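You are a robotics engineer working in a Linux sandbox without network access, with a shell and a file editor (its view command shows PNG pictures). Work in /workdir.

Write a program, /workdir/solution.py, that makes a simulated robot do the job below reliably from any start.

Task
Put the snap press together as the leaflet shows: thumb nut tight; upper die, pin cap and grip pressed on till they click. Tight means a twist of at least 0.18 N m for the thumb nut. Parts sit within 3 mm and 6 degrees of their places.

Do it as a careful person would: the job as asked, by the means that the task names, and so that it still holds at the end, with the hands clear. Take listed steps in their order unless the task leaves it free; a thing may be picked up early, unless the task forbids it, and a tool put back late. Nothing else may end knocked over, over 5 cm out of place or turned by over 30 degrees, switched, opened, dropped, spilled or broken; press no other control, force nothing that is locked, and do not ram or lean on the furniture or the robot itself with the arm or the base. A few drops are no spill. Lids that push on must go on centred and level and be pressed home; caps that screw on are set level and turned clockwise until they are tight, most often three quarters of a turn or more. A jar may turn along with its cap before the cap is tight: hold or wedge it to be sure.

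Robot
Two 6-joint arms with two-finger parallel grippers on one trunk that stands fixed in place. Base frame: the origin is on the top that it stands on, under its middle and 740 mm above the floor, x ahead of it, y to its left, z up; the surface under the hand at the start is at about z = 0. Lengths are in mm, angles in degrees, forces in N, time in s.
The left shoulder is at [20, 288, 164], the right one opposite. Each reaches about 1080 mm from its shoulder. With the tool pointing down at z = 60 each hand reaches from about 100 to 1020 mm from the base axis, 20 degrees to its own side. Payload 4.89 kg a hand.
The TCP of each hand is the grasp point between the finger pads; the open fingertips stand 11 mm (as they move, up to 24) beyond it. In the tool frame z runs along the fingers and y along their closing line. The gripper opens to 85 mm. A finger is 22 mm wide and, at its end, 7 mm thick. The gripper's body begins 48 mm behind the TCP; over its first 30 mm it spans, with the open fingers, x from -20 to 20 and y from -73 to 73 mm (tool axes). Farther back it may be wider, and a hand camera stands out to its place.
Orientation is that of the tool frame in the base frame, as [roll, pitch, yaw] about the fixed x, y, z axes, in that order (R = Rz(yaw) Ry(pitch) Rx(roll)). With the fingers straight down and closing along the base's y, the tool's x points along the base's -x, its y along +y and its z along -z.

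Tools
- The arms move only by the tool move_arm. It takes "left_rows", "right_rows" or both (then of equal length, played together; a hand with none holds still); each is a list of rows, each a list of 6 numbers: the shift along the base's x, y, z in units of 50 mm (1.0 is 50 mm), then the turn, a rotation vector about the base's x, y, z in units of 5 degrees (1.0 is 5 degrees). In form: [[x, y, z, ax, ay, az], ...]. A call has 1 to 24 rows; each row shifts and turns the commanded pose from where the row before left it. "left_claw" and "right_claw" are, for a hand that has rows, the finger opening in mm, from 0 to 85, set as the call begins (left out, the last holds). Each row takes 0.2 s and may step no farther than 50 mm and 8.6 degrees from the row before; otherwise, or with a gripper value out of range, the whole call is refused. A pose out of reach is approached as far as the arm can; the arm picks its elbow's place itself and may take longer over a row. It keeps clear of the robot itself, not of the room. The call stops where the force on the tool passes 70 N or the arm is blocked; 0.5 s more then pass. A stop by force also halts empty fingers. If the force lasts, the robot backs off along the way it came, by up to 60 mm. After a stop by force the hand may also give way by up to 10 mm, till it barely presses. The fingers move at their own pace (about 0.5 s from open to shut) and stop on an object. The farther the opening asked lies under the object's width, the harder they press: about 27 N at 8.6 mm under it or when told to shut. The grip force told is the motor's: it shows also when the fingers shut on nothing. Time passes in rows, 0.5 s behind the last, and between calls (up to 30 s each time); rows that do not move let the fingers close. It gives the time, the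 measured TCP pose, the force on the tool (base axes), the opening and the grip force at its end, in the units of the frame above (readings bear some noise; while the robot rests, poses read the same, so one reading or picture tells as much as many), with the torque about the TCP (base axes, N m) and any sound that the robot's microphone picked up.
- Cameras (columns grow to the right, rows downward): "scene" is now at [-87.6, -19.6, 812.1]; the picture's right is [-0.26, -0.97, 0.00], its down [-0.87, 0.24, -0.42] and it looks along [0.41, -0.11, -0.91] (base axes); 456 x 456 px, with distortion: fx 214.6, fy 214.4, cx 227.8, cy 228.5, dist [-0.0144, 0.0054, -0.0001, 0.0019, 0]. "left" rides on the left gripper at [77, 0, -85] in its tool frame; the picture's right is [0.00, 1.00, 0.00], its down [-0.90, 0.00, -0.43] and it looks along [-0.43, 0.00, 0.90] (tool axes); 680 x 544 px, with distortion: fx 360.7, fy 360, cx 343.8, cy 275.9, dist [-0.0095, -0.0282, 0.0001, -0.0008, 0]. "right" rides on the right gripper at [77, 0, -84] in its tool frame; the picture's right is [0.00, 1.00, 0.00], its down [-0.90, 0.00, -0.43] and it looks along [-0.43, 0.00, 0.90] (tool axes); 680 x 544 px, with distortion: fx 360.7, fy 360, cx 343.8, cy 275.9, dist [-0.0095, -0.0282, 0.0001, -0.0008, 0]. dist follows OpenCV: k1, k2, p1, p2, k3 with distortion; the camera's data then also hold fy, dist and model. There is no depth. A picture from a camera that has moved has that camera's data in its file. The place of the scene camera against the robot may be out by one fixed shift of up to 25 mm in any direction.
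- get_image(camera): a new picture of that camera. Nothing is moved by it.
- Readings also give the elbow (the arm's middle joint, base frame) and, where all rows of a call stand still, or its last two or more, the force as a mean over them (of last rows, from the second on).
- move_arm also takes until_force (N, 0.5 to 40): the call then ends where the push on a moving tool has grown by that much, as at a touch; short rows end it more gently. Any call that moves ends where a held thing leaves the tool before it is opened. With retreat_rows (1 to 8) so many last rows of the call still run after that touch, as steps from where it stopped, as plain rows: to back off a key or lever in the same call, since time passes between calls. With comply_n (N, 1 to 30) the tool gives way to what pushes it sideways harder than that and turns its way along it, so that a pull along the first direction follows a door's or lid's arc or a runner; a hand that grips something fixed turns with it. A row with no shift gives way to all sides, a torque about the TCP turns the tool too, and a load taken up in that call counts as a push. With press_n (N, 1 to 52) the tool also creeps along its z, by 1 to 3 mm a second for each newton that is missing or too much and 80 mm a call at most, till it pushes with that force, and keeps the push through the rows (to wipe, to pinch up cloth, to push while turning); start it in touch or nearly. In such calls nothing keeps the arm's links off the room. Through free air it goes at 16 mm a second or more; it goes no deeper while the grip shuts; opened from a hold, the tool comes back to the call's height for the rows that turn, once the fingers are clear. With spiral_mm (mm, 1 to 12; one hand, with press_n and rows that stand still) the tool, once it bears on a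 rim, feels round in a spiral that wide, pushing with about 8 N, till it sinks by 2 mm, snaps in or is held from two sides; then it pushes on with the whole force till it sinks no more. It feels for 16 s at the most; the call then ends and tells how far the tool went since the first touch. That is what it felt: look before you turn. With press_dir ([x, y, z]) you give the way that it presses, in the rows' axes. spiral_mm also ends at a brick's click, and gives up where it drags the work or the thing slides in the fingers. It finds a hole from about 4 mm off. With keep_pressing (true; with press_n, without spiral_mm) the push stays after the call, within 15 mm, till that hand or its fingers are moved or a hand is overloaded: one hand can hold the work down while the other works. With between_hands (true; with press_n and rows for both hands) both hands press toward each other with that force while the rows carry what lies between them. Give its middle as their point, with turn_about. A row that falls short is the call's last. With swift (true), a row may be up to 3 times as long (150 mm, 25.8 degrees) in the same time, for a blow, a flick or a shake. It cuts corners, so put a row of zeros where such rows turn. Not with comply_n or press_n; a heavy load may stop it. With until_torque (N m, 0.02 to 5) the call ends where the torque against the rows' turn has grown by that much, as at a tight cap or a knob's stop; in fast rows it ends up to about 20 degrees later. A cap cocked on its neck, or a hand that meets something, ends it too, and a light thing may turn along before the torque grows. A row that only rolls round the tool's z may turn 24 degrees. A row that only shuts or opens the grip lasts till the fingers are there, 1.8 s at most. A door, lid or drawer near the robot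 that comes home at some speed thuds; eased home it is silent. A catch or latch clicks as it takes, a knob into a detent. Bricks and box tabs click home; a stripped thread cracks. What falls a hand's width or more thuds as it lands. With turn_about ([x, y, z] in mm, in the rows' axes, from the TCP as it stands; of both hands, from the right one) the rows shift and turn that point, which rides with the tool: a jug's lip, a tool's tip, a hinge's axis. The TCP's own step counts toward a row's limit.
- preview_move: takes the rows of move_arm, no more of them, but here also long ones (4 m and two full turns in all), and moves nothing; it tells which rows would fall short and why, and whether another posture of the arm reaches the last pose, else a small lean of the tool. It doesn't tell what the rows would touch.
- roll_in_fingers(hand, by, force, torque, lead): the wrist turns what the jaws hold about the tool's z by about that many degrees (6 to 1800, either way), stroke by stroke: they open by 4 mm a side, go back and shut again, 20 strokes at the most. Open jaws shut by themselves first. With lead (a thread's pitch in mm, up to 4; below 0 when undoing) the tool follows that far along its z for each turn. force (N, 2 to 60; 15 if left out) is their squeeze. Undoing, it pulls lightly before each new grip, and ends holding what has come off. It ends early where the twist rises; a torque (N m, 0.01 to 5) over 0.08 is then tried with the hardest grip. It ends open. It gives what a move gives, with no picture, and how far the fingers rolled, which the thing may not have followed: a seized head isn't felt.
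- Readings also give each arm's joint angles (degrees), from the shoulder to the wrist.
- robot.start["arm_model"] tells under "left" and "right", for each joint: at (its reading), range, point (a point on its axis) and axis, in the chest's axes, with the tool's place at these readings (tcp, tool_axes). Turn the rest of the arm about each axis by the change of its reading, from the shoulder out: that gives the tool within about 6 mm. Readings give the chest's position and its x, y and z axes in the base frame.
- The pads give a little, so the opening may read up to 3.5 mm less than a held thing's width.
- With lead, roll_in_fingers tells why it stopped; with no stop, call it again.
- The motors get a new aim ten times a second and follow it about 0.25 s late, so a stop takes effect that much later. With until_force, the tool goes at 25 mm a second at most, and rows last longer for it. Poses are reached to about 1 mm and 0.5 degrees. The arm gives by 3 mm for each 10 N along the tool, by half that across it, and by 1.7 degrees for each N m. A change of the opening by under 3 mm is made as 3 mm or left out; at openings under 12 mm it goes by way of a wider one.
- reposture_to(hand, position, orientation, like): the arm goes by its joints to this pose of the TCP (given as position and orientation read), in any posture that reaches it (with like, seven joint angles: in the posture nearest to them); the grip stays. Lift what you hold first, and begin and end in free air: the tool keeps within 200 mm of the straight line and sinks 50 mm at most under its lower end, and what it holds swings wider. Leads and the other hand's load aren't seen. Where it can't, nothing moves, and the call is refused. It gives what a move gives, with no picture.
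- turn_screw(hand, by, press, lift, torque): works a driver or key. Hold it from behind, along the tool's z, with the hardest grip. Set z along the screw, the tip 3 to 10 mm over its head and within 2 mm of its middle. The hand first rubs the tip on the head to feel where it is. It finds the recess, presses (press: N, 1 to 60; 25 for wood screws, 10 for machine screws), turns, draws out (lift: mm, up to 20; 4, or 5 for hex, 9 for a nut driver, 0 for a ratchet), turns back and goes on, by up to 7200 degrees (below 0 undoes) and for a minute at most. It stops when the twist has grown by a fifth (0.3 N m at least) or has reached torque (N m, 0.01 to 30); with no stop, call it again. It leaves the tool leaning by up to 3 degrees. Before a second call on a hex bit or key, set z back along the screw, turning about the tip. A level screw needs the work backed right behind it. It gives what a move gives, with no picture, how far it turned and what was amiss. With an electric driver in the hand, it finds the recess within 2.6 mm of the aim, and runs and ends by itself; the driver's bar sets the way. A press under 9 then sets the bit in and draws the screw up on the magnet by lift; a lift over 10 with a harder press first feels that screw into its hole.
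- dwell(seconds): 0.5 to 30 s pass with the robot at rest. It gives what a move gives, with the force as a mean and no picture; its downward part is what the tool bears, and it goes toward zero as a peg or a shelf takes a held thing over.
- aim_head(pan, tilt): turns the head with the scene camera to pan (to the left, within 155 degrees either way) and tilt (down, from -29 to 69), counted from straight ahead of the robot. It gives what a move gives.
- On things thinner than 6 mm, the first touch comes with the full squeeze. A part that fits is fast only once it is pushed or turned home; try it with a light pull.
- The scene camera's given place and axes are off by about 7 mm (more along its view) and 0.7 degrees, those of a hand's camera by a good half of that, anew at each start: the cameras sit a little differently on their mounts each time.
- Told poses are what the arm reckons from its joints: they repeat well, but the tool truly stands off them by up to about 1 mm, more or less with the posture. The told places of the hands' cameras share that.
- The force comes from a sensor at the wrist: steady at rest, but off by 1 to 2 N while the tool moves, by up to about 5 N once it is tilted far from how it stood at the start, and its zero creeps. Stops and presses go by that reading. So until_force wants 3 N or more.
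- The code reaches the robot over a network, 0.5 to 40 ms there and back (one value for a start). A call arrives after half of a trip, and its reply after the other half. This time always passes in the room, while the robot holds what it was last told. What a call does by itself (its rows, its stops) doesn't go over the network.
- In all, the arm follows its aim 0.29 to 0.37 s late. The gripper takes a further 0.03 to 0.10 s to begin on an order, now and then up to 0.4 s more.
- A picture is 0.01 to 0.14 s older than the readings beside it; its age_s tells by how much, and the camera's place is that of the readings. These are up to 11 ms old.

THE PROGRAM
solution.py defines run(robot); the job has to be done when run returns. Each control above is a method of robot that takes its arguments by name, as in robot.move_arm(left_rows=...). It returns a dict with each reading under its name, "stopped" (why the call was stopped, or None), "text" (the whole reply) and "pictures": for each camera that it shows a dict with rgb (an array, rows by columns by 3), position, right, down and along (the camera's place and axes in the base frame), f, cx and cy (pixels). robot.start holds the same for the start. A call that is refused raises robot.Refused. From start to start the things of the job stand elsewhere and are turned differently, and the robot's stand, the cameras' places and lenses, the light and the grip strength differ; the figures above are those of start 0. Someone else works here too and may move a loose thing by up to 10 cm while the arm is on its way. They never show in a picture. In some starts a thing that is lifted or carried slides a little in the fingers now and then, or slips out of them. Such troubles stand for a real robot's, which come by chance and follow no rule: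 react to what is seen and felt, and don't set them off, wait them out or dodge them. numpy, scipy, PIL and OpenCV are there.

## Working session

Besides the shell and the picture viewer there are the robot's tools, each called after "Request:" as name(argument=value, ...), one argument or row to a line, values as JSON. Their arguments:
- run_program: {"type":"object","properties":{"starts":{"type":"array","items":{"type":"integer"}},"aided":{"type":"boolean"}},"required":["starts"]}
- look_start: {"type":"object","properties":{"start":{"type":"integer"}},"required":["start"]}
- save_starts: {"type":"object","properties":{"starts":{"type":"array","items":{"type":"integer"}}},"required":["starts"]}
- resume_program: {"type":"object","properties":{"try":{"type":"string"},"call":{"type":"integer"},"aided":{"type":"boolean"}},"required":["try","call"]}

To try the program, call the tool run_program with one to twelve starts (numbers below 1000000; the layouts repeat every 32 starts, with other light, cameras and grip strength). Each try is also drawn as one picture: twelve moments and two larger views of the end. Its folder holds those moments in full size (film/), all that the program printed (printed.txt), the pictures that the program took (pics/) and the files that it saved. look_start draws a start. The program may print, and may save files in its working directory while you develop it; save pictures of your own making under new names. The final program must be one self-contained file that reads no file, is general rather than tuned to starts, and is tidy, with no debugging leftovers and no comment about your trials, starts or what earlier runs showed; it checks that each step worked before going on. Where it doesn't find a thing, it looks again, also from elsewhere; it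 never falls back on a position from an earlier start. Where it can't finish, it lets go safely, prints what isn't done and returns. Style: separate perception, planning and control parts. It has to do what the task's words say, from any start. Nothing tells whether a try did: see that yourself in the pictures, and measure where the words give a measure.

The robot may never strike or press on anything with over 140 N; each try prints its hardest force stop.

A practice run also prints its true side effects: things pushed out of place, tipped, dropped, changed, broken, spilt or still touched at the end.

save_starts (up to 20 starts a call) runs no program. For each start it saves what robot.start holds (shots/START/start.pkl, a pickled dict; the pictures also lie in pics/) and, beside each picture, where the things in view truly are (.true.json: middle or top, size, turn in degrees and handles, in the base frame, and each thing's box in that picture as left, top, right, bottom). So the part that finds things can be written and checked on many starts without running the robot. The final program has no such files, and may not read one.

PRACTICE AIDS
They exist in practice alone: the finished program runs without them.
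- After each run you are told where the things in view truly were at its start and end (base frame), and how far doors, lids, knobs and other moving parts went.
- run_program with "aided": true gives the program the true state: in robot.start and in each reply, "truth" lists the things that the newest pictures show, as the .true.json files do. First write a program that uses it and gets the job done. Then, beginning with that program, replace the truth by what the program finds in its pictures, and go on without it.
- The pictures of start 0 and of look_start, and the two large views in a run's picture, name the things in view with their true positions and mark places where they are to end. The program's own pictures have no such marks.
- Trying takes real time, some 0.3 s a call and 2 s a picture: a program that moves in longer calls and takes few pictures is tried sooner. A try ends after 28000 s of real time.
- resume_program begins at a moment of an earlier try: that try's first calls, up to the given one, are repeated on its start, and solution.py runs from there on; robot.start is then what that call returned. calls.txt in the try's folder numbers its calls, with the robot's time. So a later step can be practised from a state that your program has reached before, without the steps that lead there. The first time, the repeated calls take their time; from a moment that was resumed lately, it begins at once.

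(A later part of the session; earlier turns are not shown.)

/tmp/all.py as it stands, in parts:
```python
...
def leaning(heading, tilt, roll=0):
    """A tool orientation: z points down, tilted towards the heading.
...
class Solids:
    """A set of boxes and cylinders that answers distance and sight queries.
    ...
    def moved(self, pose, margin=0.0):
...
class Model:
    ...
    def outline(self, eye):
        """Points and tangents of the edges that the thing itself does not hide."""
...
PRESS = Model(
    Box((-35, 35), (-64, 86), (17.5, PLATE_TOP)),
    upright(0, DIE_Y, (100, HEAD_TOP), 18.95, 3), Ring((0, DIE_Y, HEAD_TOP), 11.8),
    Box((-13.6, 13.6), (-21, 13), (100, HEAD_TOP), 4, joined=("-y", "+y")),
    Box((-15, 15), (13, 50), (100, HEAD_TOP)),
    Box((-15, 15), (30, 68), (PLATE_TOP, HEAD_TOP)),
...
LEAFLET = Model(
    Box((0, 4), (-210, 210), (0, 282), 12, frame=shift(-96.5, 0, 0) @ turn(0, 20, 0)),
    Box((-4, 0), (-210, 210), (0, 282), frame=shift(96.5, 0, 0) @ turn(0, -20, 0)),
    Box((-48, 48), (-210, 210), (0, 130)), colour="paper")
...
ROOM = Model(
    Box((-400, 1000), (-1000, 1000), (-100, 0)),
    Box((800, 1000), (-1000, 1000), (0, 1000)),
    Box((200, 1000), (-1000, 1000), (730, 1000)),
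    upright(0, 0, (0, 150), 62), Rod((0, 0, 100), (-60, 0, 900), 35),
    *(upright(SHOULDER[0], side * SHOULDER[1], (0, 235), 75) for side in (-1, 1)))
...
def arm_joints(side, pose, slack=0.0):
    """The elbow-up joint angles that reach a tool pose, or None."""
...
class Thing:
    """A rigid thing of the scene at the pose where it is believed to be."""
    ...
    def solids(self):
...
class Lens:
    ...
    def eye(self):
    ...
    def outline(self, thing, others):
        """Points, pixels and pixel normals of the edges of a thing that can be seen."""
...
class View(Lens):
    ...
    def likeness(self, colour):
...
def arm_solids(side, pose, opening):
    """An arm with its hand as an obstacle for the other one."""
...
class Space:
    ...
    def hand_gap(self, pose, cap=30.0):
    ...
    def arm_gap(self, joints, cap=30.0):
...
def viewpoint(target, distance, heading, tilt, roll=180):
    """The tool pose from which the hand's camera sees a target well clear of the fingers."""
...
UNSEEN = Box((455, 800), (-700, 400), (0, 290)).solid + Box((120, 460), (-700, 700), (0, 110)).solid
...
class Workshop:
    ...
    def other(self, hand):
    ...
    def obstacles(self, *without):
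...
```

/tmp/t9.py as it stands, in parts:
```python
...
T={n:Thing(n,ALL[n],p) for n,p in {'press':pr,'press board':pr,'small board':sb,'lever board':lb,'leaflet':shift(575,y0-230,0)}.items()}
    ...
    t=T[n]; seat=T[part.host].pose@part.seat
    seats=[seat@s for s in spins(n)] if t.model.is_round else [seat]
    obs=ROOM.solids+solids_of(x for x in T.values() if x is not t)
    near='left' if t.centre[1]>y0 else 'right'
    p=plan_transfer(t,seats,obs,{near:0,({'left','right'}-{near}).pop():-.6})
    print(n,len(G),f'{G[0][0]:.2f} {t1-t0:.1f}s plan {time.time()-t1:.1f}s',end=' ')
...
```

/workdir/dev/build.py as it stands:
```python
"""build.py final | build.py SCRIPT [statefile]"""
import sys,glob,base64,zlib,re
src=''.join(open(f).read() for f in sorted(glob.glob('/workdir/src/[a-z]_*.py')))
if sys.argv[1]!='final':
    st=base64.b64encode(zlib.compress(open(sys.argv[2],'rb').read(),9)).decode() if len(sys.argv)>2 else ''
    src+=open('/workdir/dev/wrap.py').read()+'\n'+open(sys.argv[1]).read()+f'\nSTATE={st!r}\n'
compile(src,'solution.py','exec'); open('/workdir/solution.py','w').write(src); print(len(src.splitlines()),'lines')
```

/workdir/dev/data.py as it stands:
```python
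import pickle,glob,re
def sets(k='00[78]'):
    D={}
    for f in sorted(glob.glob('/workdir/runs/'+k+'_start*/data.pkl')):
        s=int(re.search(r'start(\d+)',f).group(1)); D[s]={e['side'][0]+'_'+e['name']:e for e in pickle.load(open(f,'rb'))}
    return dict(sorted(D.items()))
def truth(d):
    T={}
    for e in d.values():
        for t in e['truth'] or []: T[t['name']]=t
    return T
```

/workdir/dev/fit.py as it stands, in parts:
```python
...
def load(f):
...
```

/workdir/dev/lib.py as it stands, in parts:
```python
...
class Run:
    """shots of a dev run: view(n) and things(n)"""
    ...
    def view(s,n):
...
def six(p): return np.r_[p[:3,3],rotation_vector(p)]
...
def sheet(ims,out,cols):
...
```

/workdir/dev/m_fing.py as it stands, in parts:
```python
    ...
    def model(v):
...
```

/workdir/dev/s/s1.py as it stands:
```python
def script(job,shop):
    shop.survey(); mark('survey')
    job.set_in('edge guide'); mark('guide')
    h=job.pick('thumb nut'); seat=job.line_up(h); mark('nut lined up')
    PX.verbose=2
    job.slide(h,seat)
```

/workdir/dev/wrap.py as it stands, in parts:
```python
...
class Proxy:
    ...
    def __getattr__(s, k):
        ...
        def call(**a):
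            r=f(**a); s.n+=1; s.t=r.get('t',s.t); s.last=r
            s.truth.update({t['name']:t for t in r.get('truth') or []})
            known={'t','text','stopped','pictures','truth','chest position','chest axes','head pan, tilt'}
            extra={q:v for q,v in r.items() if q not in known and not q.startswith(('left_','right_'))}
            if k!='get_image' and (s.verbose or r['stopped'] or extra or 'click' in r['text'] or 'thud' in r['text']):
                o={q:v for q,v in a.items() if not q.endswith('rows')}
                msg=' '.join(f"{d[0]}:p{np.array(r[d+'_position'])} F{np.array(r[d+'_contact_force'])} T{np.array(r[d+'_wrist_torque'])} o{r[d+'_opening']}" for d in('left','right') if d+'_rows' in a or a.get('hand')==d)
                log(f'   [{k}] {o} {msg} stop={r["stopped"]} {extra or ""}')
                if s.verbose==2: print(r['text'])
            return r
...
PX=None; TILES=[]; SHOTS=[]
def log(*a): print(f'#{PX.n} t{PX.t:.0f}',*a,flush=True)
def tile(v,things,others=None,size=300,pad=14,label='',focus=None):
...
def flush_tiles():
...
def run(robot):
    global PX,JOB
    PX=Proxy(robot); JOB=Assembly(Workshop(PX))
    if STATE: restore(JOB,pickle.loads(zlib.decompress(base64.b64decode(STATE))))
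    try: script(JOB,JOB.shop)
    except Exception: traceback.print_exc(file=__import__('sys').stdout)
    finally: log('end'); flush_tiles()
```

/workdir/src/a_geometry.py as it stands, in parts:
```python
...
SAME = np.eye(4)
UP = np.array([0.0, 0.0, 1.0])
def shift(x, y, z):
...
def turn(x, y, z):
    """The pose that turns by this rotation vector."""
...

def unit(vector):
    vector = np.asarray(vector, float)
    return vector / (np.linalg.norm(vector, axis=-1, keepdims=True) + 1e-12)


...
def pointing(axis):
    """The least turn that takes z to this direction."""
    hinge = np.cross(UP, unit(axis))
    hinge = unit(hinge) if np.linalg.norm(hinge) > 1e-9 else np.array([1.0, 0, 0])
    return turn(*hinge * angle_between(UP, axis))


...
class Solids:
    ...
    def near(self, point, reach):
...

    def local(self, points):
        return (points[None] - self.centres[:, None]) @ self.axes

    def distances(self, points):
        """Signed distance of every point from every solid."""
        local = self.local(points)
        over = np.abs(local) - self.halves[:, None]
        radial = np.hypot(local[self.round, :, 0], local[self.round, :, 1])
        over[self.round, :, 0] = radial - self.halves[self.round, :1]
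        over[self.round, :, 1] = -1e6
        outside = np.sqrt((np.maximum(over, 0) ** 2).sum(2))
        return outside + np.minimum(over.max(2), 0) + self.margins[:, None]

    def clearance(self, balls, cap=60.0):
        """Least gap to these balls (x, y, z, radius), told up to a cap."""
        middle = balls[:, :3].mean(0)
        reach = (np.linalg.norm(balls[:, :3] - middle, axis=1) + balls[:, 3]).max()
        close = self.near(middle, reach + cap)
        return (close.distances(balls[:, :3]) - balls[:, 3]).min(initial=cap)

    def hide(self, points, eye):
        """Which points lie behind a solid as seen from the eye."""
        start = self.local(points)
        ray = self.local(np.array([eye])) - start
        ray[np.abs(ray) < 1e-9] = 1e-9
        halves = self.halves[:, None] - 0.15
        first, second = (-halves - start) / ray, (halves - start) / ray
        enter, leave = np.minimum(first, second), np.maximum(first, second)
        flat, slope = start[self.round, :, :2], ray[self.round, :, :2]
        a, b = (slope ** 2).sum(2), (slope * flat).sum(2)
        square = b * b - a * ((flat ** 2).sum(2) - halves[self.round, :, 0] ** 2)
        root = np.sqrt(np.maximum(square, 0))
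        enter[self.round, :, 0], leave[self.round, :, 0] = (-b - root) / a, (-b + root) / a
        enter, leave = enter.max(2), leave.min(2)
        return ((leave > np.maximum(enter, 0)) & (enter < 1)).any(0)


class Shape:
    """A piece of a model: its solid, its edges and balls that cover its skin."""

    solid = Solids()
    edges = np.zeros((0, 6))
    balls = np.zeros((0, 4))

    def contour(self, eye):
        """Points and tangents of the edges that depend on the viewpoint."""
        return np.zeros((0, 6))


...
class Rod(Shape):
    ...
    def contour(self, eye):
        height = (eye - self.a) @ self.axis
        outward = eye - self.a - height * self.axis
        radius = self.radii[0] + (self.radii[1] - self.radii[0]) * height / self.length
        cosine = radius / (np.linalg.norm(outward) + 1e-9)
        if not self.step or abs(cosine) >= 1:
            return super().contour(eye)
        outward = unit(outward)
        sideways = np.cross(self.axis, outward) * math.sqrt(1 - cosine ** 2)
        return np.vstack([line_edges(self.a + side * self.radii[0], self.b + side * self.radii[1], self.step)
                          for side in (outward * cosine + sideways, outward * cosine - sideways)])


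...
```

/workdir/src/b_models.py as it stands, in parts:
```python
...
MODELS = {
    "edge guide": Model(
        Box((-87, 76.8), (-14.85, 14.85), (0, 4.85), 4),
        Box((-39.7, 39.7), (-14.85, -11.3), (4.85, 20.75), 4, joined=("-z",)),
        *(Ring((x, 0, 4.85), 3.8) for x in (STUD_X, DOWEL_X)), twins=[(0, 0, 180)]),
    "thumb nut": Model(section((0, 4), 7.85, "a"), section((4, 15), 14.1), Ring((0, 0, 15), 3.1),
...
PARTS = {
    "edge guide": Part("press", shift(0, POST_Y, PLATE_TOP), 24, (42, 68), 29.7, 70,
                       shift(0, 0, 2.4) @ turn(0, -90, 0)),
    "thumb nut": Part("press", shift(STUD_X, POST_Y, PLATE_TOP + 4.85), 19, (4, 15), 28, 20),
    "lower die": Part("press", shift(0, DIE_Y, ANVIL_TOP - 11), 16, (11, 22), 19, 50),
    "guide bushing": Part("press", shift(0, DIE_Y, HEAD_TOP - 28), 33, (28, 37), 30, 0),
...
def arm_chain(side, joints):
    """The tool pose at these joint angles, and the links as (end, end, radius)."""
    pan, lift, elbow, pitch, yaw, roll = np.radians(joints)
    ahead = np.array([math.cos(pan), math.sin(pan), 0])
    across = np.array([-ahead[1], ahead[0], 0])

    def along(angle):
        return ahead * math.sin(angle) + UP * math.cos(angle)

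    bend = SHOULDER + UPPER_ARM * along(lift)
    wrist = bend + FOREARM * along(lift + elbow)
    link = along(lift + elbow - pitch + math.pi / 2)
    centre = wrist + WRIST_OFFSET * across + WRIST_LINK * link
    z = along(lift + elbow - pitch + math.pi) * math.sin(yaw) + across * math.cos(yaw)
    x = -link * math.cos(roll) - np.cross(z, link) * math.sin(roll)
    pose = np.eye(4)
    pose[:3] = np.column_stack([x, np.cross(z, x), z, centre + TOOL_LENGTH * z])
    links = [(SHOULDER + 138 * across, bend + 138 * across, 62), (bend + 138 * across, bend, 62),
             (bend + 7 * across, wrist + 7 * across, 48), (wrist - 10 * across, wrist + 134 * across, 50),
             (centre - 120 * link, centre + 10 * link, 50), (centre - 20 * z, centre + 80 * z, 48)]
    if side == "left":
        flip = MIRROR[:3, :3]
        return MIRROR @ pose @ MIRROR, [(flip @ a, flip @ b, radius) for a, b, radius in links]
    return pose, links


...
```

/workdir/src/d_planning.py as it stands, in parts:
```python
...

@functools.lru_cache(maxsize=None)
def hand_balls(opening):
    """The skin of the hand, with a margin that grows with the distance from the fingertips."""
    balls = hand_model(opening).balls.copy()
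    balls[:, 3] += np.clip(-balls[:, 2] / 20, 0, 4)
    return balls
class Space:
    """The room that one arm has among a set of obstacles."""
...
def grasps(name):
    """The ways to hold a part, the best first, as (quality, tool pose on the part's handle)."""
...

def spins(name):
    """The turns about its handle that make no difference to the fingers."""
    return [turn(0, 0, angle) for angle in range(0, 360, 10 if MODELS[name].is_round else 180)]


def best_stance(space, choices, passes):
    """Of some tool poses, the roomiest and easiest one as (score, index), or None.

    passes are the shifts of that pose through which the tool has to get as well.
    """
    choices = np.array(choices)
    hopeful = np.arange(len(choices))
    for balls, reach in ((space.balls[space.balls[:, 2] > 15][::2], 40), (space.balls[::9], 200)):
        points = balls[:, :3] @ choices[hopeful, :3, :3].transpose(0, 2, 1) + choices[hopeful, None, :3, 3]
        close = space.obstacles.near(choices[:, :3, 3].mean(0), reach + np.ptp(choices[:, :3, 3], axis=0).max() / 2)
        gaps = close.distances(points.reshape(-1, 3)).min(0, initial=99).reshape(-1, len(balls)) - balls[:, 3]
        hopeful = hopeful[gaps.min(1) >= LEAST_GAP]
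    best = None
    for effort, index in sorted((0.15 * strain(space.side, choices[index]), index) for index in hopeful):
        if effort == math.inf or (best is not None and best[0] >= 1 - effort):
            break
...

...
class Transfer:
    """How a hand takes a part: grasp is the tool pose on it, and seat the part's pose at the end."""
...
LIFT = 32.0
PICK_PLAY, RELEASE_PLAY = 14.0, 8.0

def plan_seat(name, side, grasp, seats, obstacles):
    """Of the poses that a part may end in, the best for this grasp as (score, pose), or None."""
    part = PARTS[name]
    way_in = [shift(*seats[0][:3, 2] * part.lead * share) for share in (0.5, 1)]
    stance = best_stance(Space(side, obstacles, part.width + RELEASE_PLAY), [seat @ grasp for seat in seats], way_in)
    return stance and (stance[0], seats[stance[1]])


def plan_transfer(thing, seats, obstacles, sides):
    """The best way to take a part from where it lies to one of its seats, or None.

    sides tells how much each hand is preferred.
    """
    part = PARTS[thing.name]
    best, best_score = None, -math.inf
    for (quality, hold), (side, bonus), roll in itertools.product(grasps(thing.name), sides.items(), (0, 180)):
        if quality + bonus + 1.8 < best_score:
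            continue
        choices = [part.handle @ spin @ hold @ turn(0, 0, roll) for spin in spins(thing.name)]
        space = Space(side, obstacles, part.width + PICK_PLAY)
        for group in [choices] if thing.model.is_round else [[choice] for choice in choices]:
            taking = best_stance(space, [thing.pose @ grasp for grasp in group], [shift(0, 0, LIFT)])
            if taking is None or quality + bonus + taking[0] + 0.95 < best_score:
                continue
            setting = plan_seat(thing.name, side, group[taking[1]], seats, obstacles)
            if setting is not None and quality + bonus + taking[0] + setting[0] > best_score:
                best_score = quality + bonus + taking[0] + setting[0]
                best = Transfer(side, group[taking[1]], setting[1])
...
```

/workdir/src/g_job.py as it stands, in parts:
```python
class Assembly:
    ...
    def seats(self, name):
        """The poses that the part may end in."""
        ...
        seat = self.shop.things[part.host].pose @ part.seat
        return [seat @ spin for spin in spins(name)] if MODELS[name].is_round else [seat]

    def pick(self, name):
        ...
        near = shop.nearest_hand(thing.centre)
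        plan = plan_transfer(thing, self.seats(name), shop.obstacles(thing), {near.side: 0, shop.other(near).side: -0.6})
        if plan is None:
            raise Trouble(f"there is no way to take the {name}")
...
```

```bash
cd /workdir; python3 - <<'EOF'
s=open('src/a_geometry.py').read()
a=s.index('    def local(self, points):'); b=s.index('    def clearance(')
s=s[:a]+'''    def local(self, points):
        """The x, y and z of every point in every solid's frame."""
        axes = self.axes.transpose(2, 0, 1)
        return axes @ points.T - (axes * self.centres).sum(2, keepdims=True)

    def distances(self, points):
        """Signed distance of every point from every solid."""
        x, y, z = np.abs(self.local(points))
        x[self.round], y[self.round] = np.sqrt(x[self.round] ** 2 + y[self.round] ** 2), -1e6
        x, y, z = (values - half[:, None] for values, half in zip((x, y, z), self.halves.T))
        outside = np.sqrt(np.maximum(x, 0) ** 2 + np.maximum(y, 0) ** 2 + np.maximum(z, 0) ** 2)
        return outside + np.minimum(np.maximum(np.maximum(x, y), z), 0) + self.margins[:, None]

'''+s[b:]
a=s.index('    def hide(self'); b=s.index('class Shape')
s=s[:a]+'''    def hide(self, points, eye):
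        """Which points lie behind a solid as seen from the eye."""
        start = self.local(points)
        ray = self.local(np.array([eye])) - start
        ray[np.abs(ray) < 1e-9] = 1e-9
        halves = self.halves.T[..., None] - 0.15
        first, second = (-halves - start) / ray, (halves - start) / ray
        enter, leave = np.minimum(first, second), np.maximum(first, second)
        flat, slope = start[:2, self.round], ray[:2, self.round]
        a, b = (slope ** 2).sum(0), (slope * flat).sum(0)
        root = np.sqrt(np.maximum(b * b - a * ((flat ** 2).sum(0) - halves[0, self.round] ** 2), 0))
        enter[0, self.round], leave[0, self.round] = (-b - root) / a, (-b + root) / a
        enter, leave = enter.max(0), leave.min(0)
        return ((leave > np.maximum(enter, 0)) & (enter < 1)).any(0)


'''+s[b:]
s=s.replace('''def unit(vector):''','''def cross(a, b):
    return np.array([a[1] * b[2] - a[2] * b[1], a[2] * b[0] - a[0] * b[2], a[0] * b[1] - a[1] * b[0]])


def unit(vector):''')
s=s.replace("np.cross(UP, unit(axis))","cross(UP, unit(axis))").replace("np.cross(self.axis, outward)","cross(self.axis, outward)")
open('src/a_geometry.py','w').write(s)
s=open('src/b_models.py').read()
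s=s.replace("np.cross(z,","cross(z,")
open('src/b_models.py','w').write(s)
s=open('src/d_planning.py').read()
s=s.replace('''def spins(name):
    """The turns about its handle that make no difference to the fingers."""
    return [turn(0, 0, angle) for angle in range(0, 360, 10 if MODELS[name].is_round else 180)]
''','''@functools.lru_cache(maxsize=None)
def spins(name):
    """The turns about its handle that make no difference to the fingers."""
    return np.array([turn(0, 0, angle) for angle in range(0, 360, 10 if MODELS[name].is_round else 180)])
''')
s=s.replace('''    choices = np.array(choices)
''','')
a=s.index('def plan_seat')
s=s[:a]+'''def plan_seat(name, side, grasp, seats, obstacles):
    """Of the poses that a part may end in, the best for this grasp as (score, pose), or None."""
    part = PARTS[name]
    way_in = [shift(*seats[0, :3, 2] * part.lead * share) for share in (0.5, 1)]
    stance = best_stance(Space(side, obstacles, part.width + RELEASE_PLAY), seats @ grasp, way_in)
    return stance and (stance[0], seats[stance[1]])


def plan_transfer(thing, side, seats, obstacles):
    """The best way for one hand to take a part from where it lies to one of its seats, or None."""
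    part = PARTS[thing.name]
    space = Space(side, obstacles, part.width + PICK_PLAY)
    best, best_score = None, -math.inf
    for (quality, hold), roll in itertools.product(grasps(thing.name), (SAME, turn(0, 0, 180))):
        if quality + 1.75 < best_score:
            break
        choices = part.handle @ spins(thing.name) @ hold @ roll
        for group in [choices] if thing.model.is_round else choices[:, None]:
            taking = best_stance(space, thing.pose @ group, [shift(0, 0, LIFT)])
            if taking is None or quality + taking[0] + 0.9 < best_score:
                continue
            setting = plan_seat(thing.name, side, group[taking[1]], seats, obstacles)
            if setting is not None and quality + taking[0] + setting[0] > best_score:
                best_score = quality + taking[0] + setting[0]
                best = Transfer(side, group[taking[1]], setting[1])
    return best
'''
open('src/d_planning.py','w').write(s)
s=open('src/g_job.py').read()
s=s.replace("return [seat @ spin for spin in spins(name)] if MODELS[name].is_round else [seat]","return seat @ spins(name) if MODELS[name].is_round else seat[None]")
s=s.replace('''        plan = plan_transfer(thing, self.seats(name), shop.obstacles(thing), {near.side: 0, shop.other(near).side: -0.6})
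''','''        plan = (plan_transfer(thing, near.side, self.seats(name), shop.obstacles(thing))
                or plan_transfer(thing, shop.other(near).side, self.seats(name), shop.obstacles(thing)))
''')
open('src/g_job.py','w').write(s)
s=open('/tmp/t9.py').read()
s=s.replace("[seat@s for s in spins(n)] if t.model.is_round else [seat]","seat@spins(n) if t.model.is_round else seat[None]").replace("plan_transfer(t,seats,obs,{near:0,({'left','right'}-{near}).pop():-.6})","plan_transfer(t,near,seats,obs)")
open('/tmp/t9.py','w').write(s)
EOF
OMP_NUM_THREADS=1 python3 /tmp/t9.py -20; python3 dev/build.py dev/s/s1.py
```

```text
edge guide 677 1.57 0.5s plan 0.0s right q [1.48] tcp [-64.52  -0.    19.1 ] pick h90 t20 camdn 2.5 set h0 t20 camdn 6.0
thumb nut 607 1.56 0.3s plan 0.2s left q [1.49] tcp [ 2.92  1.06 26.13] pick h-160 t10 camdn 2.6 set h-0 t10 camdn 3.7
lower die 609 1.56 0.2s plan 2.7s left q [0.69] tcp [10.98 -1.94 34.44] pick h170 t60 camup 2.7 set h110 t60 camup 2.2
guide bushing 595 1.56 0.3s plan 1.4s left q [1.14] tcp [-0.   -0.   52.99] pick h90 t0 camup 26.9 set h20 t0 camup 2.6
return spring 748 1.56 0.2s plan 0.3s left q [0.79] tcp [-17.3    0.    27.99] pick h-180 t20 camdn 1.7 set h130 t70 camup 5.6
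ram 536 1.56 0.1s plan 0.0s left q [1.56] tcp [-0.  -0.  91.6] pick h90 t0 camup 30.0 set h40 t0 camup 6.7
upper die 741 1.56 0.2s plan 1.6s none
press lever 630 1.57 0.3s plan 0.0s right q [1.57] tcp [  0.   -53.5   15.99] pick h180 t0 camup 12.8 set h180 t0 camup 5.0
pivot pin 601 1.56 0.2s plan 6.7s right q [0.63] tcp [12.92  4.7  65.54] pick h-160 t60 camup 23.3 set h0 t30 camdn 2.3
pin cap 608 1.57 0.2s plan 0.3s right q [1.41] tcp [ 7.76  2.82 25.9 ] pick h-160 t40 camup 1.3 set h-164 t53 camdn 2.6
lever grip 672 1.57 0.2s plan 0.2s right q [1.27] tcp [-17.66  -3.11  49.16] pick h135 t14 camdn 1.4 set h-124 t18 camup 10.8
1798 lines
```

Request:
run_program(
  starts=[5,35],
  aided=true,
)

```text
start 5: the program ran to its end; ended at 50 s after 36 calls; force stops 0; side effects: none; picture: runs/010_start5/film.png
truly, at the start (base frame, mm): lower die middle [388.0, 224.0, 31.0], turned 93.0 degrees; edge guide middle [357.0, -256.0, 29.0], turned 2.0 degrees; guide bushing middle [257.0, 258.0, 27.0], turned 147.0 degrees; return spring middle [301.0, 205.0, 21.0], turned 13.0 degrees; ram middle [383.0, 314.0, 53.0], turned 93.0 degrees; press lever middle [431.0, -233.0, 40.0], turned -88.0 degrees; pivot pin middle [275.0, -183.0, 34.0], turned 92.0 degrees; thumb nut middle [216.0, 399.0, 8.0], turned 38.0 degrees; upper die middle [268.0, 218.0, 16.0], turned 93.0 degrees; pin cap middle [313.0, -258.0, 15.0], turned 156.0 degrees; lever grip middle [316.0, -399.0, 12.0], turned 115.0 degrees; press leaflet middle [585.0, -240.0, 133.0], turned -90.0 degrees; small neck band middle [500.0, 347.0, 2.0], its own corners [[465.0, 268.0, 1.0], [531.0, 267.0, 1.0], [534.0, 268.0, 2.0], [468.0, 268.0, 3.0]], 56% lying open; lever board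 middle [357.0, -251.0, 15.0], turned -88.0 degrees; press frame middle [330.0, 30.0, 98.0], turned -90.0 degrees; small parts board middle [325.0, 266.0, 15.0], turned -87.0 degrees
truly, at the end (base frame, mm): lower die middle [388.0, 224.0, 31.0], turned 93.0 degrees; edge guide middle [357.0, -256.0, 29.0], turned 2.0 degrees; guide bushing middle [257.0, 258.0, 27.0], turned 147.0 degrees; return spring middle [301.0, 205.0, 21.0], turned 13.0 degrees; ram middle [383.0, 314.0, 53.0], turned 93.0 degrees; press lever middle [431.0, -233.0, 40.0], turned -88.0 degrees; pivot pin middle [275.0, -183.0, 34.0], turned 92.0 degrees; thumb nut middle [216.0, 399.0, 8.0], turned 38.0 degrees; upper die middle [268.0, 218.0, 16.0], turned 93.0 degrees; pin cap middle [313.0, -258.0, 15.0], turned 156.0 degrees; lever grip middle [316.0, -399.0, 12.0], turned 115.0 degrees; press frame middle [330.0, 30.0, 98.0], turned -90.0 degrees; grey cardigan middle [295.0, 559.0, 28.0], its own corners (two of the hem, then the upper outer ends) [[303.0, 633.0, 3.0], [365.0, 480.0, 3.0], [294.0, 504.0, 5.0], [238.0, 561.0, 2.0]], the middle of its top edge [353.0, 586.0, 2.0], 16% lying open; small parts board middle [325.0, 266.0, 15.0], turned -87.0 degrees; lever board middle [357.0, -251.0, 15.0], turned -88.0 degrees; press leaflet middle [585.0, -240.0, 133.0], turned -90.0 degrees
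393.2 -234.   256.1] F[ 0.1 -0.2  0.8] T[ 0.04 -0.03 -0.01] o85.2 stop=None {"right joints allow a turn about the tool's z of": [160.0, -180.0]}
#26 t40    [move_arm] {'right_claw': 85.0} r:p[364.5   4.4 296.8] F[-0.8 -0.7  1. ] T[ 0.08 -0.15 -0.03] o85.2 stop=None {"right joints allow a turn about the tool's z of": [280.0, -60.0]}
#27 t41    [move_arm] {'right_claw': 85.0} r:p[363.5   3.5 272. ] F[-0.1 -0.4  1.7] T[ 0.03 -0.11 -0.01] o85.2 stop=None {"right joints allow a turn about the tool's z of": [280.0, -60.0]}
#28 t42    [move_arm] {} r:p[363.4   3.6 272.1] F[-0.3 -0.4  1.6] T[ 0.03 -0.1  -0.01] o85.2 stop=None {"right joints allow a turn about the tool's z of": [280.0, -60.0]}
#30 t44    [move_arm] {'right_claw': 85.0} r:p[317.6 -47.4 235.1] F[-0.9 -0.7  0.4] T[ 0.05 -0.09 -0.06] o85.2 stop=None {"right joints allow a turn about the tool's z of": [220.0, -120.0]}
#31 t45    [move_arm] {} r:p[317.5 -47.2 235.1] F[-1.4 -0.9  0.4] T[ 0.06 -0.15 -0.1 ] o85.2 stop=None {"right joints allow a turn about the tool's z of": [220.0, -120.0]}
#33 t48    [move_arm] {'right_claw': 85.0} r:p[323.5  27.9 275.5] F[0.7 0.2 0.2] T[-0.02  0.09 -0.01] o85.2 stop=None {"right joints allow a turn about the tool's z of": [150.0, -200.0]}
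#34 t49    [move_arm] {} r:p[323.5  27.9 275.4] F[0.5 0.  0.2] T[0.01 0.06 0.  ] o85.2 stop=None {"right joints allow a turn about the tool's z of": [150.0, -200.0]}
#36 t50    [move_arm] {} l:p[329.3 500.5 360. ] F[-0.1 -0.5  0.2] T[ 0.1  -0.04  0.01] o85.2 stop=None {"left joints allow a turn about the tool's z of": [130.0, -220.0]}
Traceback (most recent call last):
  File "solution.py", line 1787, in run
    try: script(JOB,JOB.shop)
         ~~~~~~^^^^^^^^^^^^^^
  File "solution.py", line 1792, in script
    shop.survey(); mark('survey')
    ~~~~~~~~~~~^^
  File "solution.py", line 1524, in survey
    views.append(self.look_from(self.hands["right"], viewpoint(middle + (250, -220, 100), 480, 0, 30)))
                 ~~~~~~~~~~~~~~^^^^^^^^^^^^^^^^^^^^^^^^^^^^^^^^^^^^^^^^^^^^^^^^^^^^^^^^^^^^^^^^^^^^^^^
  File "solution.py", line 1477, in look_from
    self.travel(hand, pose, FULL_OPENING)
    ~~~~~~~~~~~^^^^^^^^^^^^^^^^^^^^^^^^^^
  File "solution.py", line 1464, in travel
    self.travel(hand, goal, claw, give_way=False)
    ~~~~~~~~~~~^^^^^^^^^^^^^^^^^^^^^^^^^^^^^^^^^^
  File "solution.py", line 1466, in travel
    raise Trouble(f"the {hand.side} arm finds no free way")
<run_path>.Trouble: the right arm finds no free way
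#36 t50 end

start 35: the program ran to its end; ended at 49 s after 36 calls; force stops 0; side effects: none; picture: runs/010_start35/film.png
truly, at the start (base frame, mm): lower die middle [390.0, 230.0, 31.0], turned 90.0 degrees; edge guide middle [369.0, -247.0, 24.0], turned 176.0 degrees; return spring middle [345.0, 197.0, 21.0], turned -155.0 degrees; ram middle [390.0, 320.0, 53.0], turned 90.0 degrees; press lever middle [407.0, -247.0, 40.0], turned -94.0 degrees; pivot pin middle [257.0, -181.0, 34.0], turned 86.0 degrees; thumb nut middle [333.0, 262.0, 16.0], turned 122.0 degrees; upper die middle [270.0, 230.0, 16.0], turned 90.0 degrees; pin cap middle [270.0, -243.0, 15.0], turned 42.0 degrees; lever grip middle [373.0, -367.0, 19.0], turned 46.0 degrees; press frame middle [330.0, 30.0, 98.0], turned -90.0 degrees; press leaflet middle [569.0, -216.0, 133.0], turned -89.0 degrees; small neck band middle [500.0, 347.0, 2.0], its own corners [[465.0, 268.0, 1.0], [531.0, 267.0, 1.0], [534.0, 268.0, 2.0], [468.0, 268.0, 3.0]], 56% lying open; lever board middle [332.0, -256.0, 15.0], turned -94.0 degrees; small parts board middle [330.0, 275.0, 15.0], turned -90.0 degrees; grey cardigan middle [295.0, 559.0, 28.0], its own corners (two of the hem, then the upper outer ends) [[303.0, 633.0, 3.0], [365.0, 480.0, 3.0], [294.0, 504.0, 5.0], [238.0, 561.0, 2.0]], the middle of its top edge [353.0, 586.0, 2.0], 16% lying open
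truly, at the end (base frame, mm): lower die middle [390.0, 230.0, 31.0], turned 90.0 degrees; edge guide middle [369.0, -247.0, 24.0], turned 176.0 degrees; guide bushing middle [219.0, 359.0, 19.0], turned -100.0 degrees; return spring middle [345.0, 197.0, 21.0], turned -155.0 degrees; ram middle [390.0, 320.0, 53.0], turned 90.0 degrees; press lever middle [407.0, -247.0, 40.0], turned -94.0 degrees; pivot pin middle [257.0, -181.0, 34.0], turned 86.0 degrees; thumb nut middle [333.0, 262.0, 16.0], turned 122.0 degrees; upper die middle [270.0, 230.0, 16.0], turned 90.0 degrees; pin cap middle [270.0, -243.0, 15.0], turned 42.0 degrees; lever grip middle [373.0, -367.0, 19.0], turned 46.0 degrees; press frame middle [330.0, 30.0, 98.0], turned -90.0 degrees; grey cardigan middle [295.0, 559.0, 28.0], its own corners (two of the hem, then the upper outer ends) [[303.0, 633.0, 3.0], [365.0, 480.0, 3.0], [294.0, 504.0, 5.0], [238.0, 561.0, 2.0]], the middle of its top edge [353.0, 586.0, 2.0], 16% lying open; small parts board middle [330.0, 275.0, 15.0], turned -90.0 degrees; press leaflet middle [569.0, -216.0, 133.0], turned -89.0 degrees; lever board middle [332.0, -256.0, 15.0], turned -94.0 degrees
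rm] {} r:p[ 398.3 -234.8  257.5] F[ 0.6 -1.4 -0.1] T[ 0.2   0.1  -0.05] o85.1 stop=None {"right joints allow a turn about the tool's z of": [160.0, -180.0]}
#26 t40    [move_arm] {'right_claw': 85.0} r:p[369.    2.5 295.5] F[ 0.3 -0.3  0.5] T[0.01 0.04 0.01] o85.1 stop=None {"right joints allow a turn about the tool's z of": [280.0, -60.0]}
#27 t41    [move_arm] {'right_claw': 85.0} r:p[368.1   2.6 271.1] F[ 0.8 -0.4  1.2] T[0.01 0.07 0.02] o85.1 stop=None {"right joints allow a turn about the tool's z of": [280.0, -60.0]}
#28 t41    [move_arm] {} r:p[368.    2.5 271. ] F[ 0.6 -0.4  0.8] T[0.01 0.07 0.02] o85.1 stop=None {"right joints allow a turn about the tool's z of": [280.0, -60.0]}
#30 t44    [move_arm] {'right_claw': 85.0} r:p[321.6 -48.8 234.9] F[1.3 1.5 1.7] T[-0.44  0.16  0.12] o85.1 stop=None {"right joints allow a turn about the tool's z of": [230.0, -120.0]}
#31 t45    [move_arm] {} r:p[321.6 -48.6 234.9] F[1.  1.6 1.6] T[-0.42  0.12  0.1 ] o85.1 stop=None {"right joints allow a turn about the tool's z of": [230.0, -120.0]}
#33 t47    [move_arm] {'right_claw': 85.0} r:p[327.7  27.  276.6] F[0.5 0.  0.1] T[-0.02  0.06  0.  ] o85.1 stop=None {"right joints allow a turn about the tool's z of": [150.0, -200.0]}
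#34 t48    [move_arm] {} r:p[327.8  27.  276.4] F[ 0.3  0.  -0.2] T[-0.02  0.02  0.  ] o85.1 stop=None {"right joints allow a turn about the tool's z of": [150.0, -200.0]}
#36 t49    [move_arm] {} l:p[329.8 499.9 359.9] F[0.  0.  0.1] T[ 0.    0.02 -0.02] o85.1 stop=None {"left joints allow a turn about the tool's z of": [130.0, -220.0]}
Traceback (most recent call last):
  File "solution.py", line 1787, in run
    try: script(JOB,JOB.shop)
         ~~~~~~^^^^^^^^^^^^^^
  File "solution.py", line 1792, in script
    shop.survey(); mark('survey')
    ~~~~~~~~~~~^^
  File "solution.py", line 1524, in survey
    views.append(self.look_from(self.hands["right"], viewpoint(middle + (250, -220, 100), 480, 0, 30)))
                 ~~~~~~~~~~~~~~^^^^^^^^^^^^^^^^^^^^^^^^^^^^^^^^^^^^^^^^^^^^^^^^^^^^^^^^^^^^^^^^^^^^^^^
  File "solution.py", line 1477, in look_from
    self.travel(hand, pose, FULL_OPENING)
    ~~~~~~~~~~~^^^^^^^^^^^^^^^^^^^^^^^^^^
  File "solution.py", line 1464, in travel
    self.travel(hand, goal, claw, give_way=False)
    ~~~~~~~~~~~^^^^^^^^^^^^^^^^^^^^^^^^^^^^^^^^^^
  File "solution.py", line 1466, in travel
    raise Trouble(f"the {hand.side} arm finds no free way")
<run_path>.Trouble: the right arm finds no free way
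#36 t49 end
```

```bash
cd /workdir; python3 - <<'EOF'
s=open('dev/wrap.py').read()
s=s.replace("not q.startswith(('left_','right_'))","not q.startswith(('left','right'))")
s=s.replace("def log(*a): print(f'#{PX.n} t{PX.t:.0f}',*a,flush=True)","LOG=[]\ndef log(*a): LOG.append(f'#{PX.n} t{PX.t:.0f} '+' '.join(map(str,a)))")
s=s.replace("if s.verbose==2: print(r['text'])","if s.verbose==2: log(r['text'])")
s=s.replace("except Exception: traceback.print_exc(file=__import__('sys').stdout)","except Exception as e: log(traceback.format_exc()[-900:]); print(repr(e))")
s=s.replace("finally: log('end'); flush_tiles()","finally: log('end'); flush_tiles(); open('log.txt','w').write('\\n'.join(LOG)+'\\n')")
open('dev/wrap.py','w').write(s)
EOF
cat > /tmp/t10.py <<'EOF'
exec(open('/workdir/dev/lib.py').read())
for dist,tilt,head in ((480,30,0),(480,20,0),(420,30,0),(420,45,0),(400,40,0),(450,25,20),(450,15,0),(380,30,0)):
  print(dist,tilt,head,end=': ')
  for y0 in(-120,-70,-20,30):
    sp=Space('right',ROOM.solids+UNSEEN+PRESS.solids.moved(shift(330,y0,0))+arm_solids('left',shift(330,500,360)@leaning(180,0),85),85)
    P=viewpoint((580,y0-220,100),dist,head,tilt); j=arm_joints('right',P)
    print(None if j is None else (round(sp.hand_gap(P)),round(sp.arm_gap(j))),end=' ')
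  print(P[:3,3])
EOF
python3 /tmp/t10.py
```

```text
480 30 0: (30, -25) (30, -25) (30, -25) (30, -25) [ 436.38 -190.    453.52]
480 20 0: (30, -52) (30, -52) (30, -52) (30, -52) [ 499.95 -190.    473.09]
420 30 0: (30, 27) (30, 27) (30, 27) (30, 27) [ 466.38 -190.    401.56]
420 45 0: (30, 30) (30, 30) (30, 30) (30, 30) [ 392.2  -190.    361.87]
400 40 0: (30, 30) (30, 30) (30, 30) (30, 30) [ 428.59 -190.    361.92]
450 25 20: (30, -14) (30, -14) (30, -14) (30, -14) [ 486.42 -224.06  437.5 ]
450 15 0: (30, -30) (30, -30) (30, -30) (30, -30) [ 540.53 -190.    449.67]
380 30 0: (30, 30) (30, 30) (30, 30) (30, 30) [ 486.38 -190.    366.92]
```

```bash
cd /workdir; sed -i 's/(250, -220, 100), 480, 0, 30/(250, -220, 100), 430, 0, 45/' src/f_workshop.py; python3 dev/build.py dev/s/s1.py
```

```text
1799 lines
```

Request:
run_program(
  starts=[5,35],
  aided=true,
)

```text
start 5: the program ran to its end; ended at 88 s after 42 calls; force stops 0; side effects: none; picture: runs/011_start5/film.png
truly, at the start (base frame, mm): lower die middle [388.0, 224.0, 31.0], turned 93.0 degrees; edge guide middle [357.0, -256.0, 29.0], turned 2.0 degrees; guide bushing middle [257.0, 258.0, 27.0], turned 147.0 degrees; return spring middle [301.0, 205.0, 21.0], turned 13.0 degrees; ram middle [383.0, 314.0, 53.0], turned 93.0 degrees; press lever middle [431.0, -233.0, 40.0], turned -88.0 degrees; pivot pin middle [275.0, -183.0, 34.0], turned 92.0 degrees; thumb nut middle [216.0, 399.0, 8.0], turned 38.0 degrees; upper die middle [268.0, 218.0, 16.0], turned 93.0 degrees; pin cap middle [313.0, -258.0, 15.0], turned 156.0 degrees; lever grip middle [316.0, -399.0, 12.0], turned 115.0 degrees; press leaflet middle [585.0, -240.0, 133.0], turned -90.0 degrees; small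 neck band middle [500.0, 347.0, 2.0], its own corners [[465.0, 268.0, 1.0], [531.0, 267.0, 1.0], [534.0, 268.0, 2.0], [468.0, 268.0, 3.0]], 56% lying open; lever board middle [357.0, -251.0, 15.0], turned -88.0 degrees; press frame middle [330.0, 30.0, 98.0], turned -90.0 degrees; small parts board middle [325.0, 266.0, 15.0], turned -87.0 degrees
truly, at the end (base frame, mm): lower die middle [388.0, 224.0, 31.0], turned 93.0 degrees; edge guide middle [357.0, -256.0, 29.0], turned 2.0 degrees; guide bushing middle [257.0, 258.0, 27.0], turned 147.0 degrees; return spring middle [301.0, 205.0, 21.0], turned 13.0 degrees; ram middle [383.0, 314.0, 53.0], turned 93.0 degrees; press lever middle [431.0, -233.0, 40.0], turned -88.0 degrees; pivot pin middle [275.0, -183.0, 34.0], turned 92.0 degrees; upper die middle [268.0, 218.0, 16.0], turned 93.0 degrees; pin cap middle [313.0, -258.0, 15.0], turned 156.0 degrees; lever grip middle [316.0, -399.0, 12.0], turned 115.0 degrees; lever board middle [357.0, -251.0, 15.0], turned -88.0 degrees; press leaflet middle [585.0, -240.0, 133.0], turned -90.0 degrees; orange shorts middle [275.0, -495.0, 42.0], its own corners (two of the hem, then the upper outer ends) [[227.0, -467.0, 1.0], [261.0, -551.0, 1.0], [313.0, -519.0, 4.0], [312.0, -470.0, 1.0]], the middle of its top edge [349.0, -475.0, 2.0], 19% lying open; grey cardigan middle [295.0, 559.0, 28.0], its own corners (two of the hem, then the upper outer ends) [[303.0, 633.0, 3.0], [365.0, 480.0, 3.0], [294.0, 504.0, 5.0], [238.0, 561.0, 2.0]], the middle of its top edge [353.0, 586.0, 2.0], 16% lying open; press frame middle [330.0, 30.0, 98.0], turned -90.0 degrees; small parts board middle [325.0, 266.0, 15.0], turned -87.0 degrees
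Trouble('the right arm stopped in row 11 (right hand): the arm was blocked (forearm on something outside); the commanded pose is now the measured one')

start 35: the program ran to its end; ended at 50 s after 37 calls; force stops 0; side effects: none; picture: runs/011_start35/film.png
truly, at the start (base frame, mm): lower die middle [390.0, 230.0, 31.0], turned 90.0 degrees; edge guide middle [369.0, -247.0, 24.0], turned 176.0 degrees; return spring middle [345.0, 197.0, 21.0], turned -155.0 degrees; ram middle [390.0, 320.0, 53.0], turned 90.0 degrees; press lever middle [407.0, -247.0, 40.0], turned -94.0 degrees; pivot pin middle [257.0, -181.0, 34.0], turned 86.0 degrees; thumb nut middle [333.0, 262.0, 16.0], turned 122.0 degrees; upper die middle [270.0, 230.0, 16.0], turned 90.0 degrees; pin cap middle [270.0, -243.0, 15.0], turned 42.0 degrees; lever grip middle [373.0, -367.0, 19.0], turned 46.0 degrees; press frame middle [330.0, 30.0, 98.0], turned -90.0 degrees; press leaflet middle [569.0, -216.0, 133.0], turned -89.0 degrees; small neck band middle [500.0, 347.0, 2.0], its own corners [[465.0, 268.0, 1.0], [531.0, 267.0, 1.0], [534.0, 268.0, 2.0], [468.0, 268.0, 3.0]], 56% lying open; lever board middle [332.0, -256.0, 15.0], turned -94.0 degrees; small parts board middle [330.0, 275.0, 15.0], turned -90.0 degrees; grey cardigan middle [295.0, 559.0, 28.0], its own corners (two of the hem, then the upper outer ends) [[303.0, 633.0, 3.0], [365.0, 480.0, 3.0], [294.0, 504.0, 5.0], [238.0, 561.0, 2.0]], the middle of its top edge [353.0, 586.0, 2.0], 16% lying open
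truly, at the end (base frame, mm): lower die middle [390.0, 230.0, 31.0], turned 90.0 degrees; edge guide middle [369.0, -247.0, 24.0], turned 176.0 degrees; return spring middle [345.0, 197.0, 21.0], turned -155.0 degrees; ram middle [390.0, 320.0, 53.0], turned 90.0 degrees; press lever middle [407.0, -247.0, 40.0], turned -94.0 degrees; pivot pin middle [257.0, -181.0, 34.0], turned 86.0 degrees; thumb nut middle [333.0, 262.0, 16.0], turned 122.0 degrees; upper die middle [270.0, 230.0, 16.0], turned 90.0 degrees; pin cap middle [270.0, -243.0, 15.0], turned 42.0 degrees; lever grip middle [373.0, -367.0, 19.0], turned 46.0 degrees; press leaflet middle [569.0, -216.0, 133.0], turned -89.0 degrees; grey cardigan middle [295.0, 559.0, 28.0], its own corners (two of the hem, then the upper outer ends) [[303.0, 633.0, 3.0], [365.0, 480.0, 3.0], [294.0, 504.0, 5.0], [238.0, 561.0, 2.0]], the middle of its top edge [353.0, 586.0, 2.0], 16% lying open; lever board middle [332.0, -256.0, 15.0], turned -94.0 degrees; press frame middle [330.0, 30.0, 98.0], turned -90.0 degrees; small parts board middle [330.0, 275.0, 15.0], turned -90.0 degrees; small neck band middle [500.0, 347.0, 2.0], its own corners [[465.0, 268.0, 1.0], [531.0, 267.0, 1.0], [534.0, 268.0, 2.0], [468.0, 268.0, 3.0]], 56% lying open
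KeyError('edge guide')
```

```bash
cd /workdir; cat runs/011_*/log.txt | cut -c1-330
```

```text
#8 t8   search 0.65 press c[335.44  40.85 106.65] ax[ 0. -0.  1.] err[ 5.44 10.85  8.65] tilt 0 3s
#37 t50   calib 0.57 press c[330.59  41.24 106.65] ax[-0.  0.  1.] err[ 0.59 11.24  8.65] tilt 0 [ 1.39 -4.48 -0.97 -0.07  0.07  0.05] [ 1.9  -3.33  1.28  0.04  0.86 -0.09]
#37 t50   search 0.71 small board c[330.28 275.62  14.85] ax[ 0. -0.  1.] err[ 0.28  0.62 -0.15] tilt 0 6s
#37 t50   search 0.65 lever board c[ 332.71 -255.96   14.85] ax[-0. -0.  1.] err[ 0.71  0.04 -0.15] tilt 0 9s
#37 t50   search 0.43 leaflet c[ 782.25 -151.75  131.81] ax[-0. -0.  1.] err[213.25  64.25  -1.19] tilt 0 2s
#37 t50   search 0.33 edge guide c[ 369.42 -236.72   35.58] ax[1.   0.02 0.02] err[ 0.42 10.28 11.58] tilt 25 3s
#37 t50   search 0.42 lever grip c[ 369.15 -202.12   20.76] ax[ 0.02 -0.95 -0.32] err[ -3.85 164.88   1.76] tilt 87 4s
#37 t50   search 0.67 guide bushing c[219.15 358.77  17.96] ax[0.02 0.02 1.  ] err[ 0.15 -0.23 -1.04] tilt 0 4s
#37 t50   search 0.62 return spring c[344.77 196.44  20.24] ax[0.07 0.1  0.99] err[-0.23 -0.56 -0.76] tilt 0 4s
#37 t50   search 0.57 thumb nut c[333.63 262.84  18.16] ax[0.09 0.48 0.87] err[0.63 0.84 2.16] tilt 0 4s
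#37 t50   search 0.68 pin cap c[ 271.52 -242.86   14.09] ax[-0.01  0.03  1.  ] err[ 1.52  0.14 -0.91] tilt 0 4s
#37 t50 == state survey
#37 t50 Traceback (most recent call last):
  File "solution.py", line 1788, in run
    try: script(JOB,JOB.shop)
         ~~~~~~^^^^^^^^^^^^^^
  File "solution.py", line 1794, in script
    job.set_in('edge guide'); mark('guide')
    ~~~~~~~~~~^^^^^^^^^^^^^^
  File "solution.py", line 1666, in set_in
    hand = self.pick(name)
  File "solution.py", line 1745, in g
    t0=time.process_time(); r=f(self,*a,**k)
                              ~^^^^^^^^^^^^^
  File "solution.py", line 1579, in pick
    views = shop.locate(name)
  File "solution.py", line 1745, in g
    t0=time.process_time(); r=f(self,*a,**k)
                              ~^^^^^^^^^^^^^
  File "solution.py", line 1546, in locate
    thing = self.things[name]
            ~~~~~~~~~~~^^^^^^
KeyError: 'edge guide'

#37 t50 end
#8 t8   search 0.61 press c[331.27  42.29 106.65] ax[ 0. -0.  1.] err[ 1.27 12.29  8.65] tilt 0 2s
#38 t50   calib 0.61 press c[330.44  41.21 106.65] ax[-0.  0.  1.] err[ 0.44 11.21  8.65] tilt 0 [-2.74 -2.12  2.43 -0.12  0.07 -0.31] [ 6.47  1.97 -0.76  0.2   0.3  -0.13]
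#38 t50   search 0.72 small board c[325.24 266.08  14.85] ax[0. 0. 1.] err[ 0.24  0.08 -0.15] tilt 0 7s
#38 t50   search 0.62 lever board c[ 358.55 -250.24   14.85] ax[-0.  0.  1.] err[ 1.55  0.76 -0.15] tilt 0 10s
#38 t50   search 0.69 leaflet c[ 649.15 -239.29  131.81] ax[-0.  0.  1.] err[64.15  0.71 -1.19] tilt 0 3s
#38 t50   search 0.75 edge guide c[ 358.65 -255.58   28.52] ax[-0.04 -0.02  1.  ] err[ 1.65  0.42 -0.48] tilt 0 6s
#38 t50   search 0.67 lever grip c[ 318.81 -398.66   12.76] ax[-0.92 -0.38  0.05] err[2.81 0.34 0.76] tilt 89 5s
#38 t50   search 0.62 guide bushing c[256.07 256.94  26.19] ax[ 0.01 -0.01  1.  ] err[-0.93 -1.06 -0.81] tilt 0 3s
#38 t50   search 0.67 return spring c[301.18 204.24  20.76] ax[0.02 0.02 1.  ] err[ 0.18 -0.76 -0.24] tilt 0 3s
#38 t50   search 0.60 thumb nut c[218.45 396.11  17.58] ax[-0.45  0.31  0.84] err[ 2.45 -2.89  9.58] tilt 0 3s
#38 t50   search 0.60 pin cap c[ 315.15 -258.09   13.25] ax[-0.26  0.89 -0.37] err[ 2.15 -0.09 -1.75] tilt 0 3s
#38 t50 == state survey
#42 t88    [move_arm] {'right_claw': 85.0} r:p[ 421.3 -350.9  104.8] F[-2.  -0.6  1.6] T[-0.06 -0.32 -0.18] o85.2 stop=stopped in row 11 (right hand): the arm was blocked (forearm on something outside); the commanded pose is now the measured one {'the right forearm leant on something, up to 77 N': '', 'hardest press of base, tru
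#42 t88 File "solution.py", line 1579, in pick
    views = shop.locate(name)
  File "solution.py", line 1745, in g
    t0=time.process_time(); r=f(self,*a,**k)
                              ~^^^^^^^^^^^^^
  File "solution.py", line 1551, in locate
    view = self.look_at(hand, thing, views, distances)
  File "solution.py", line 1492, in look_at
    hand.follow(route, FULL_OPENING)
    ~~~~~~~~~~~^^^^^^^^^^^^^^^^^^^^^
  File "solution.py", line 1394, in follow
    self.play(poses[:-1] or [self.aim], claw)
    ~~~~~~~~~^^^^^^^^^^^^^^^^^^^^^^^^^^^^^^^^
  File "solution.py", line 1356, in play
    return drive({self: poses}, {self: claw}, **options)
  File "solution.py", line 1305, in drive
    raise Trouble(f"the {leader.side} arm {stop}")
<run_path>.Trouble: the right arm stopped in row 11 (right hand): the arm was blocked (forearm on something outside); the commanded pose is now the measured one

#42 t88 end
```

```bash
cd /workdir; cat > /tmp/t11.py <<'EOF'
exec(open('/workdir/dev/lib.py').read())
ims=[]
for k,n in(('011_start5',38),('011_start35',37)):
    R=Run(k); print(list(R.shots)); st=pickle.load(open(R.dir+f'/state{n}.pkl','rb'))
    v=R.view(n); t=Thing('l',LEAFLET,st['things']['leaflet']); print(six(t.pose))
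    im=(v.image*255).astype(np.uint8).copy()
    for q in v.outline(t,Solids())[1]: cv2.circle(im,tuple(np.round(q).astype(int)),2,(255,0,255),-1)
    ims+=[im,np.dstack([(v.likeness('paper')*255).astype(np.uint8)]*3)]
sheet(ims,'/tmp/o.png',2)
EOF
python3 /tmp/t11.py; grep -n "leant" runs/011_start5/log.txt | cut -c250-700
```

```text
[5, 8, 12, 15, 18, 21, 25, 29, 32, 35, 38, 41]
[ 649.15 -239.29    0.      0.     -0.   -179.48]
[5, 8, 12, 15, 18, 21, 25, 28, 31, 34, 37]
[ 782.25 -151.75   -0.      0.     -0.    -23.42]
{'the right forearm leant on something, up to 77 N': '', 'hardest press of base, trunk or arm so far': '65 N', 'stops so far': 1, 'stopped in row 11 (right hand)': 'the arm was blocked (forearm on something outside); the commanded pose is now the measured one'}
```

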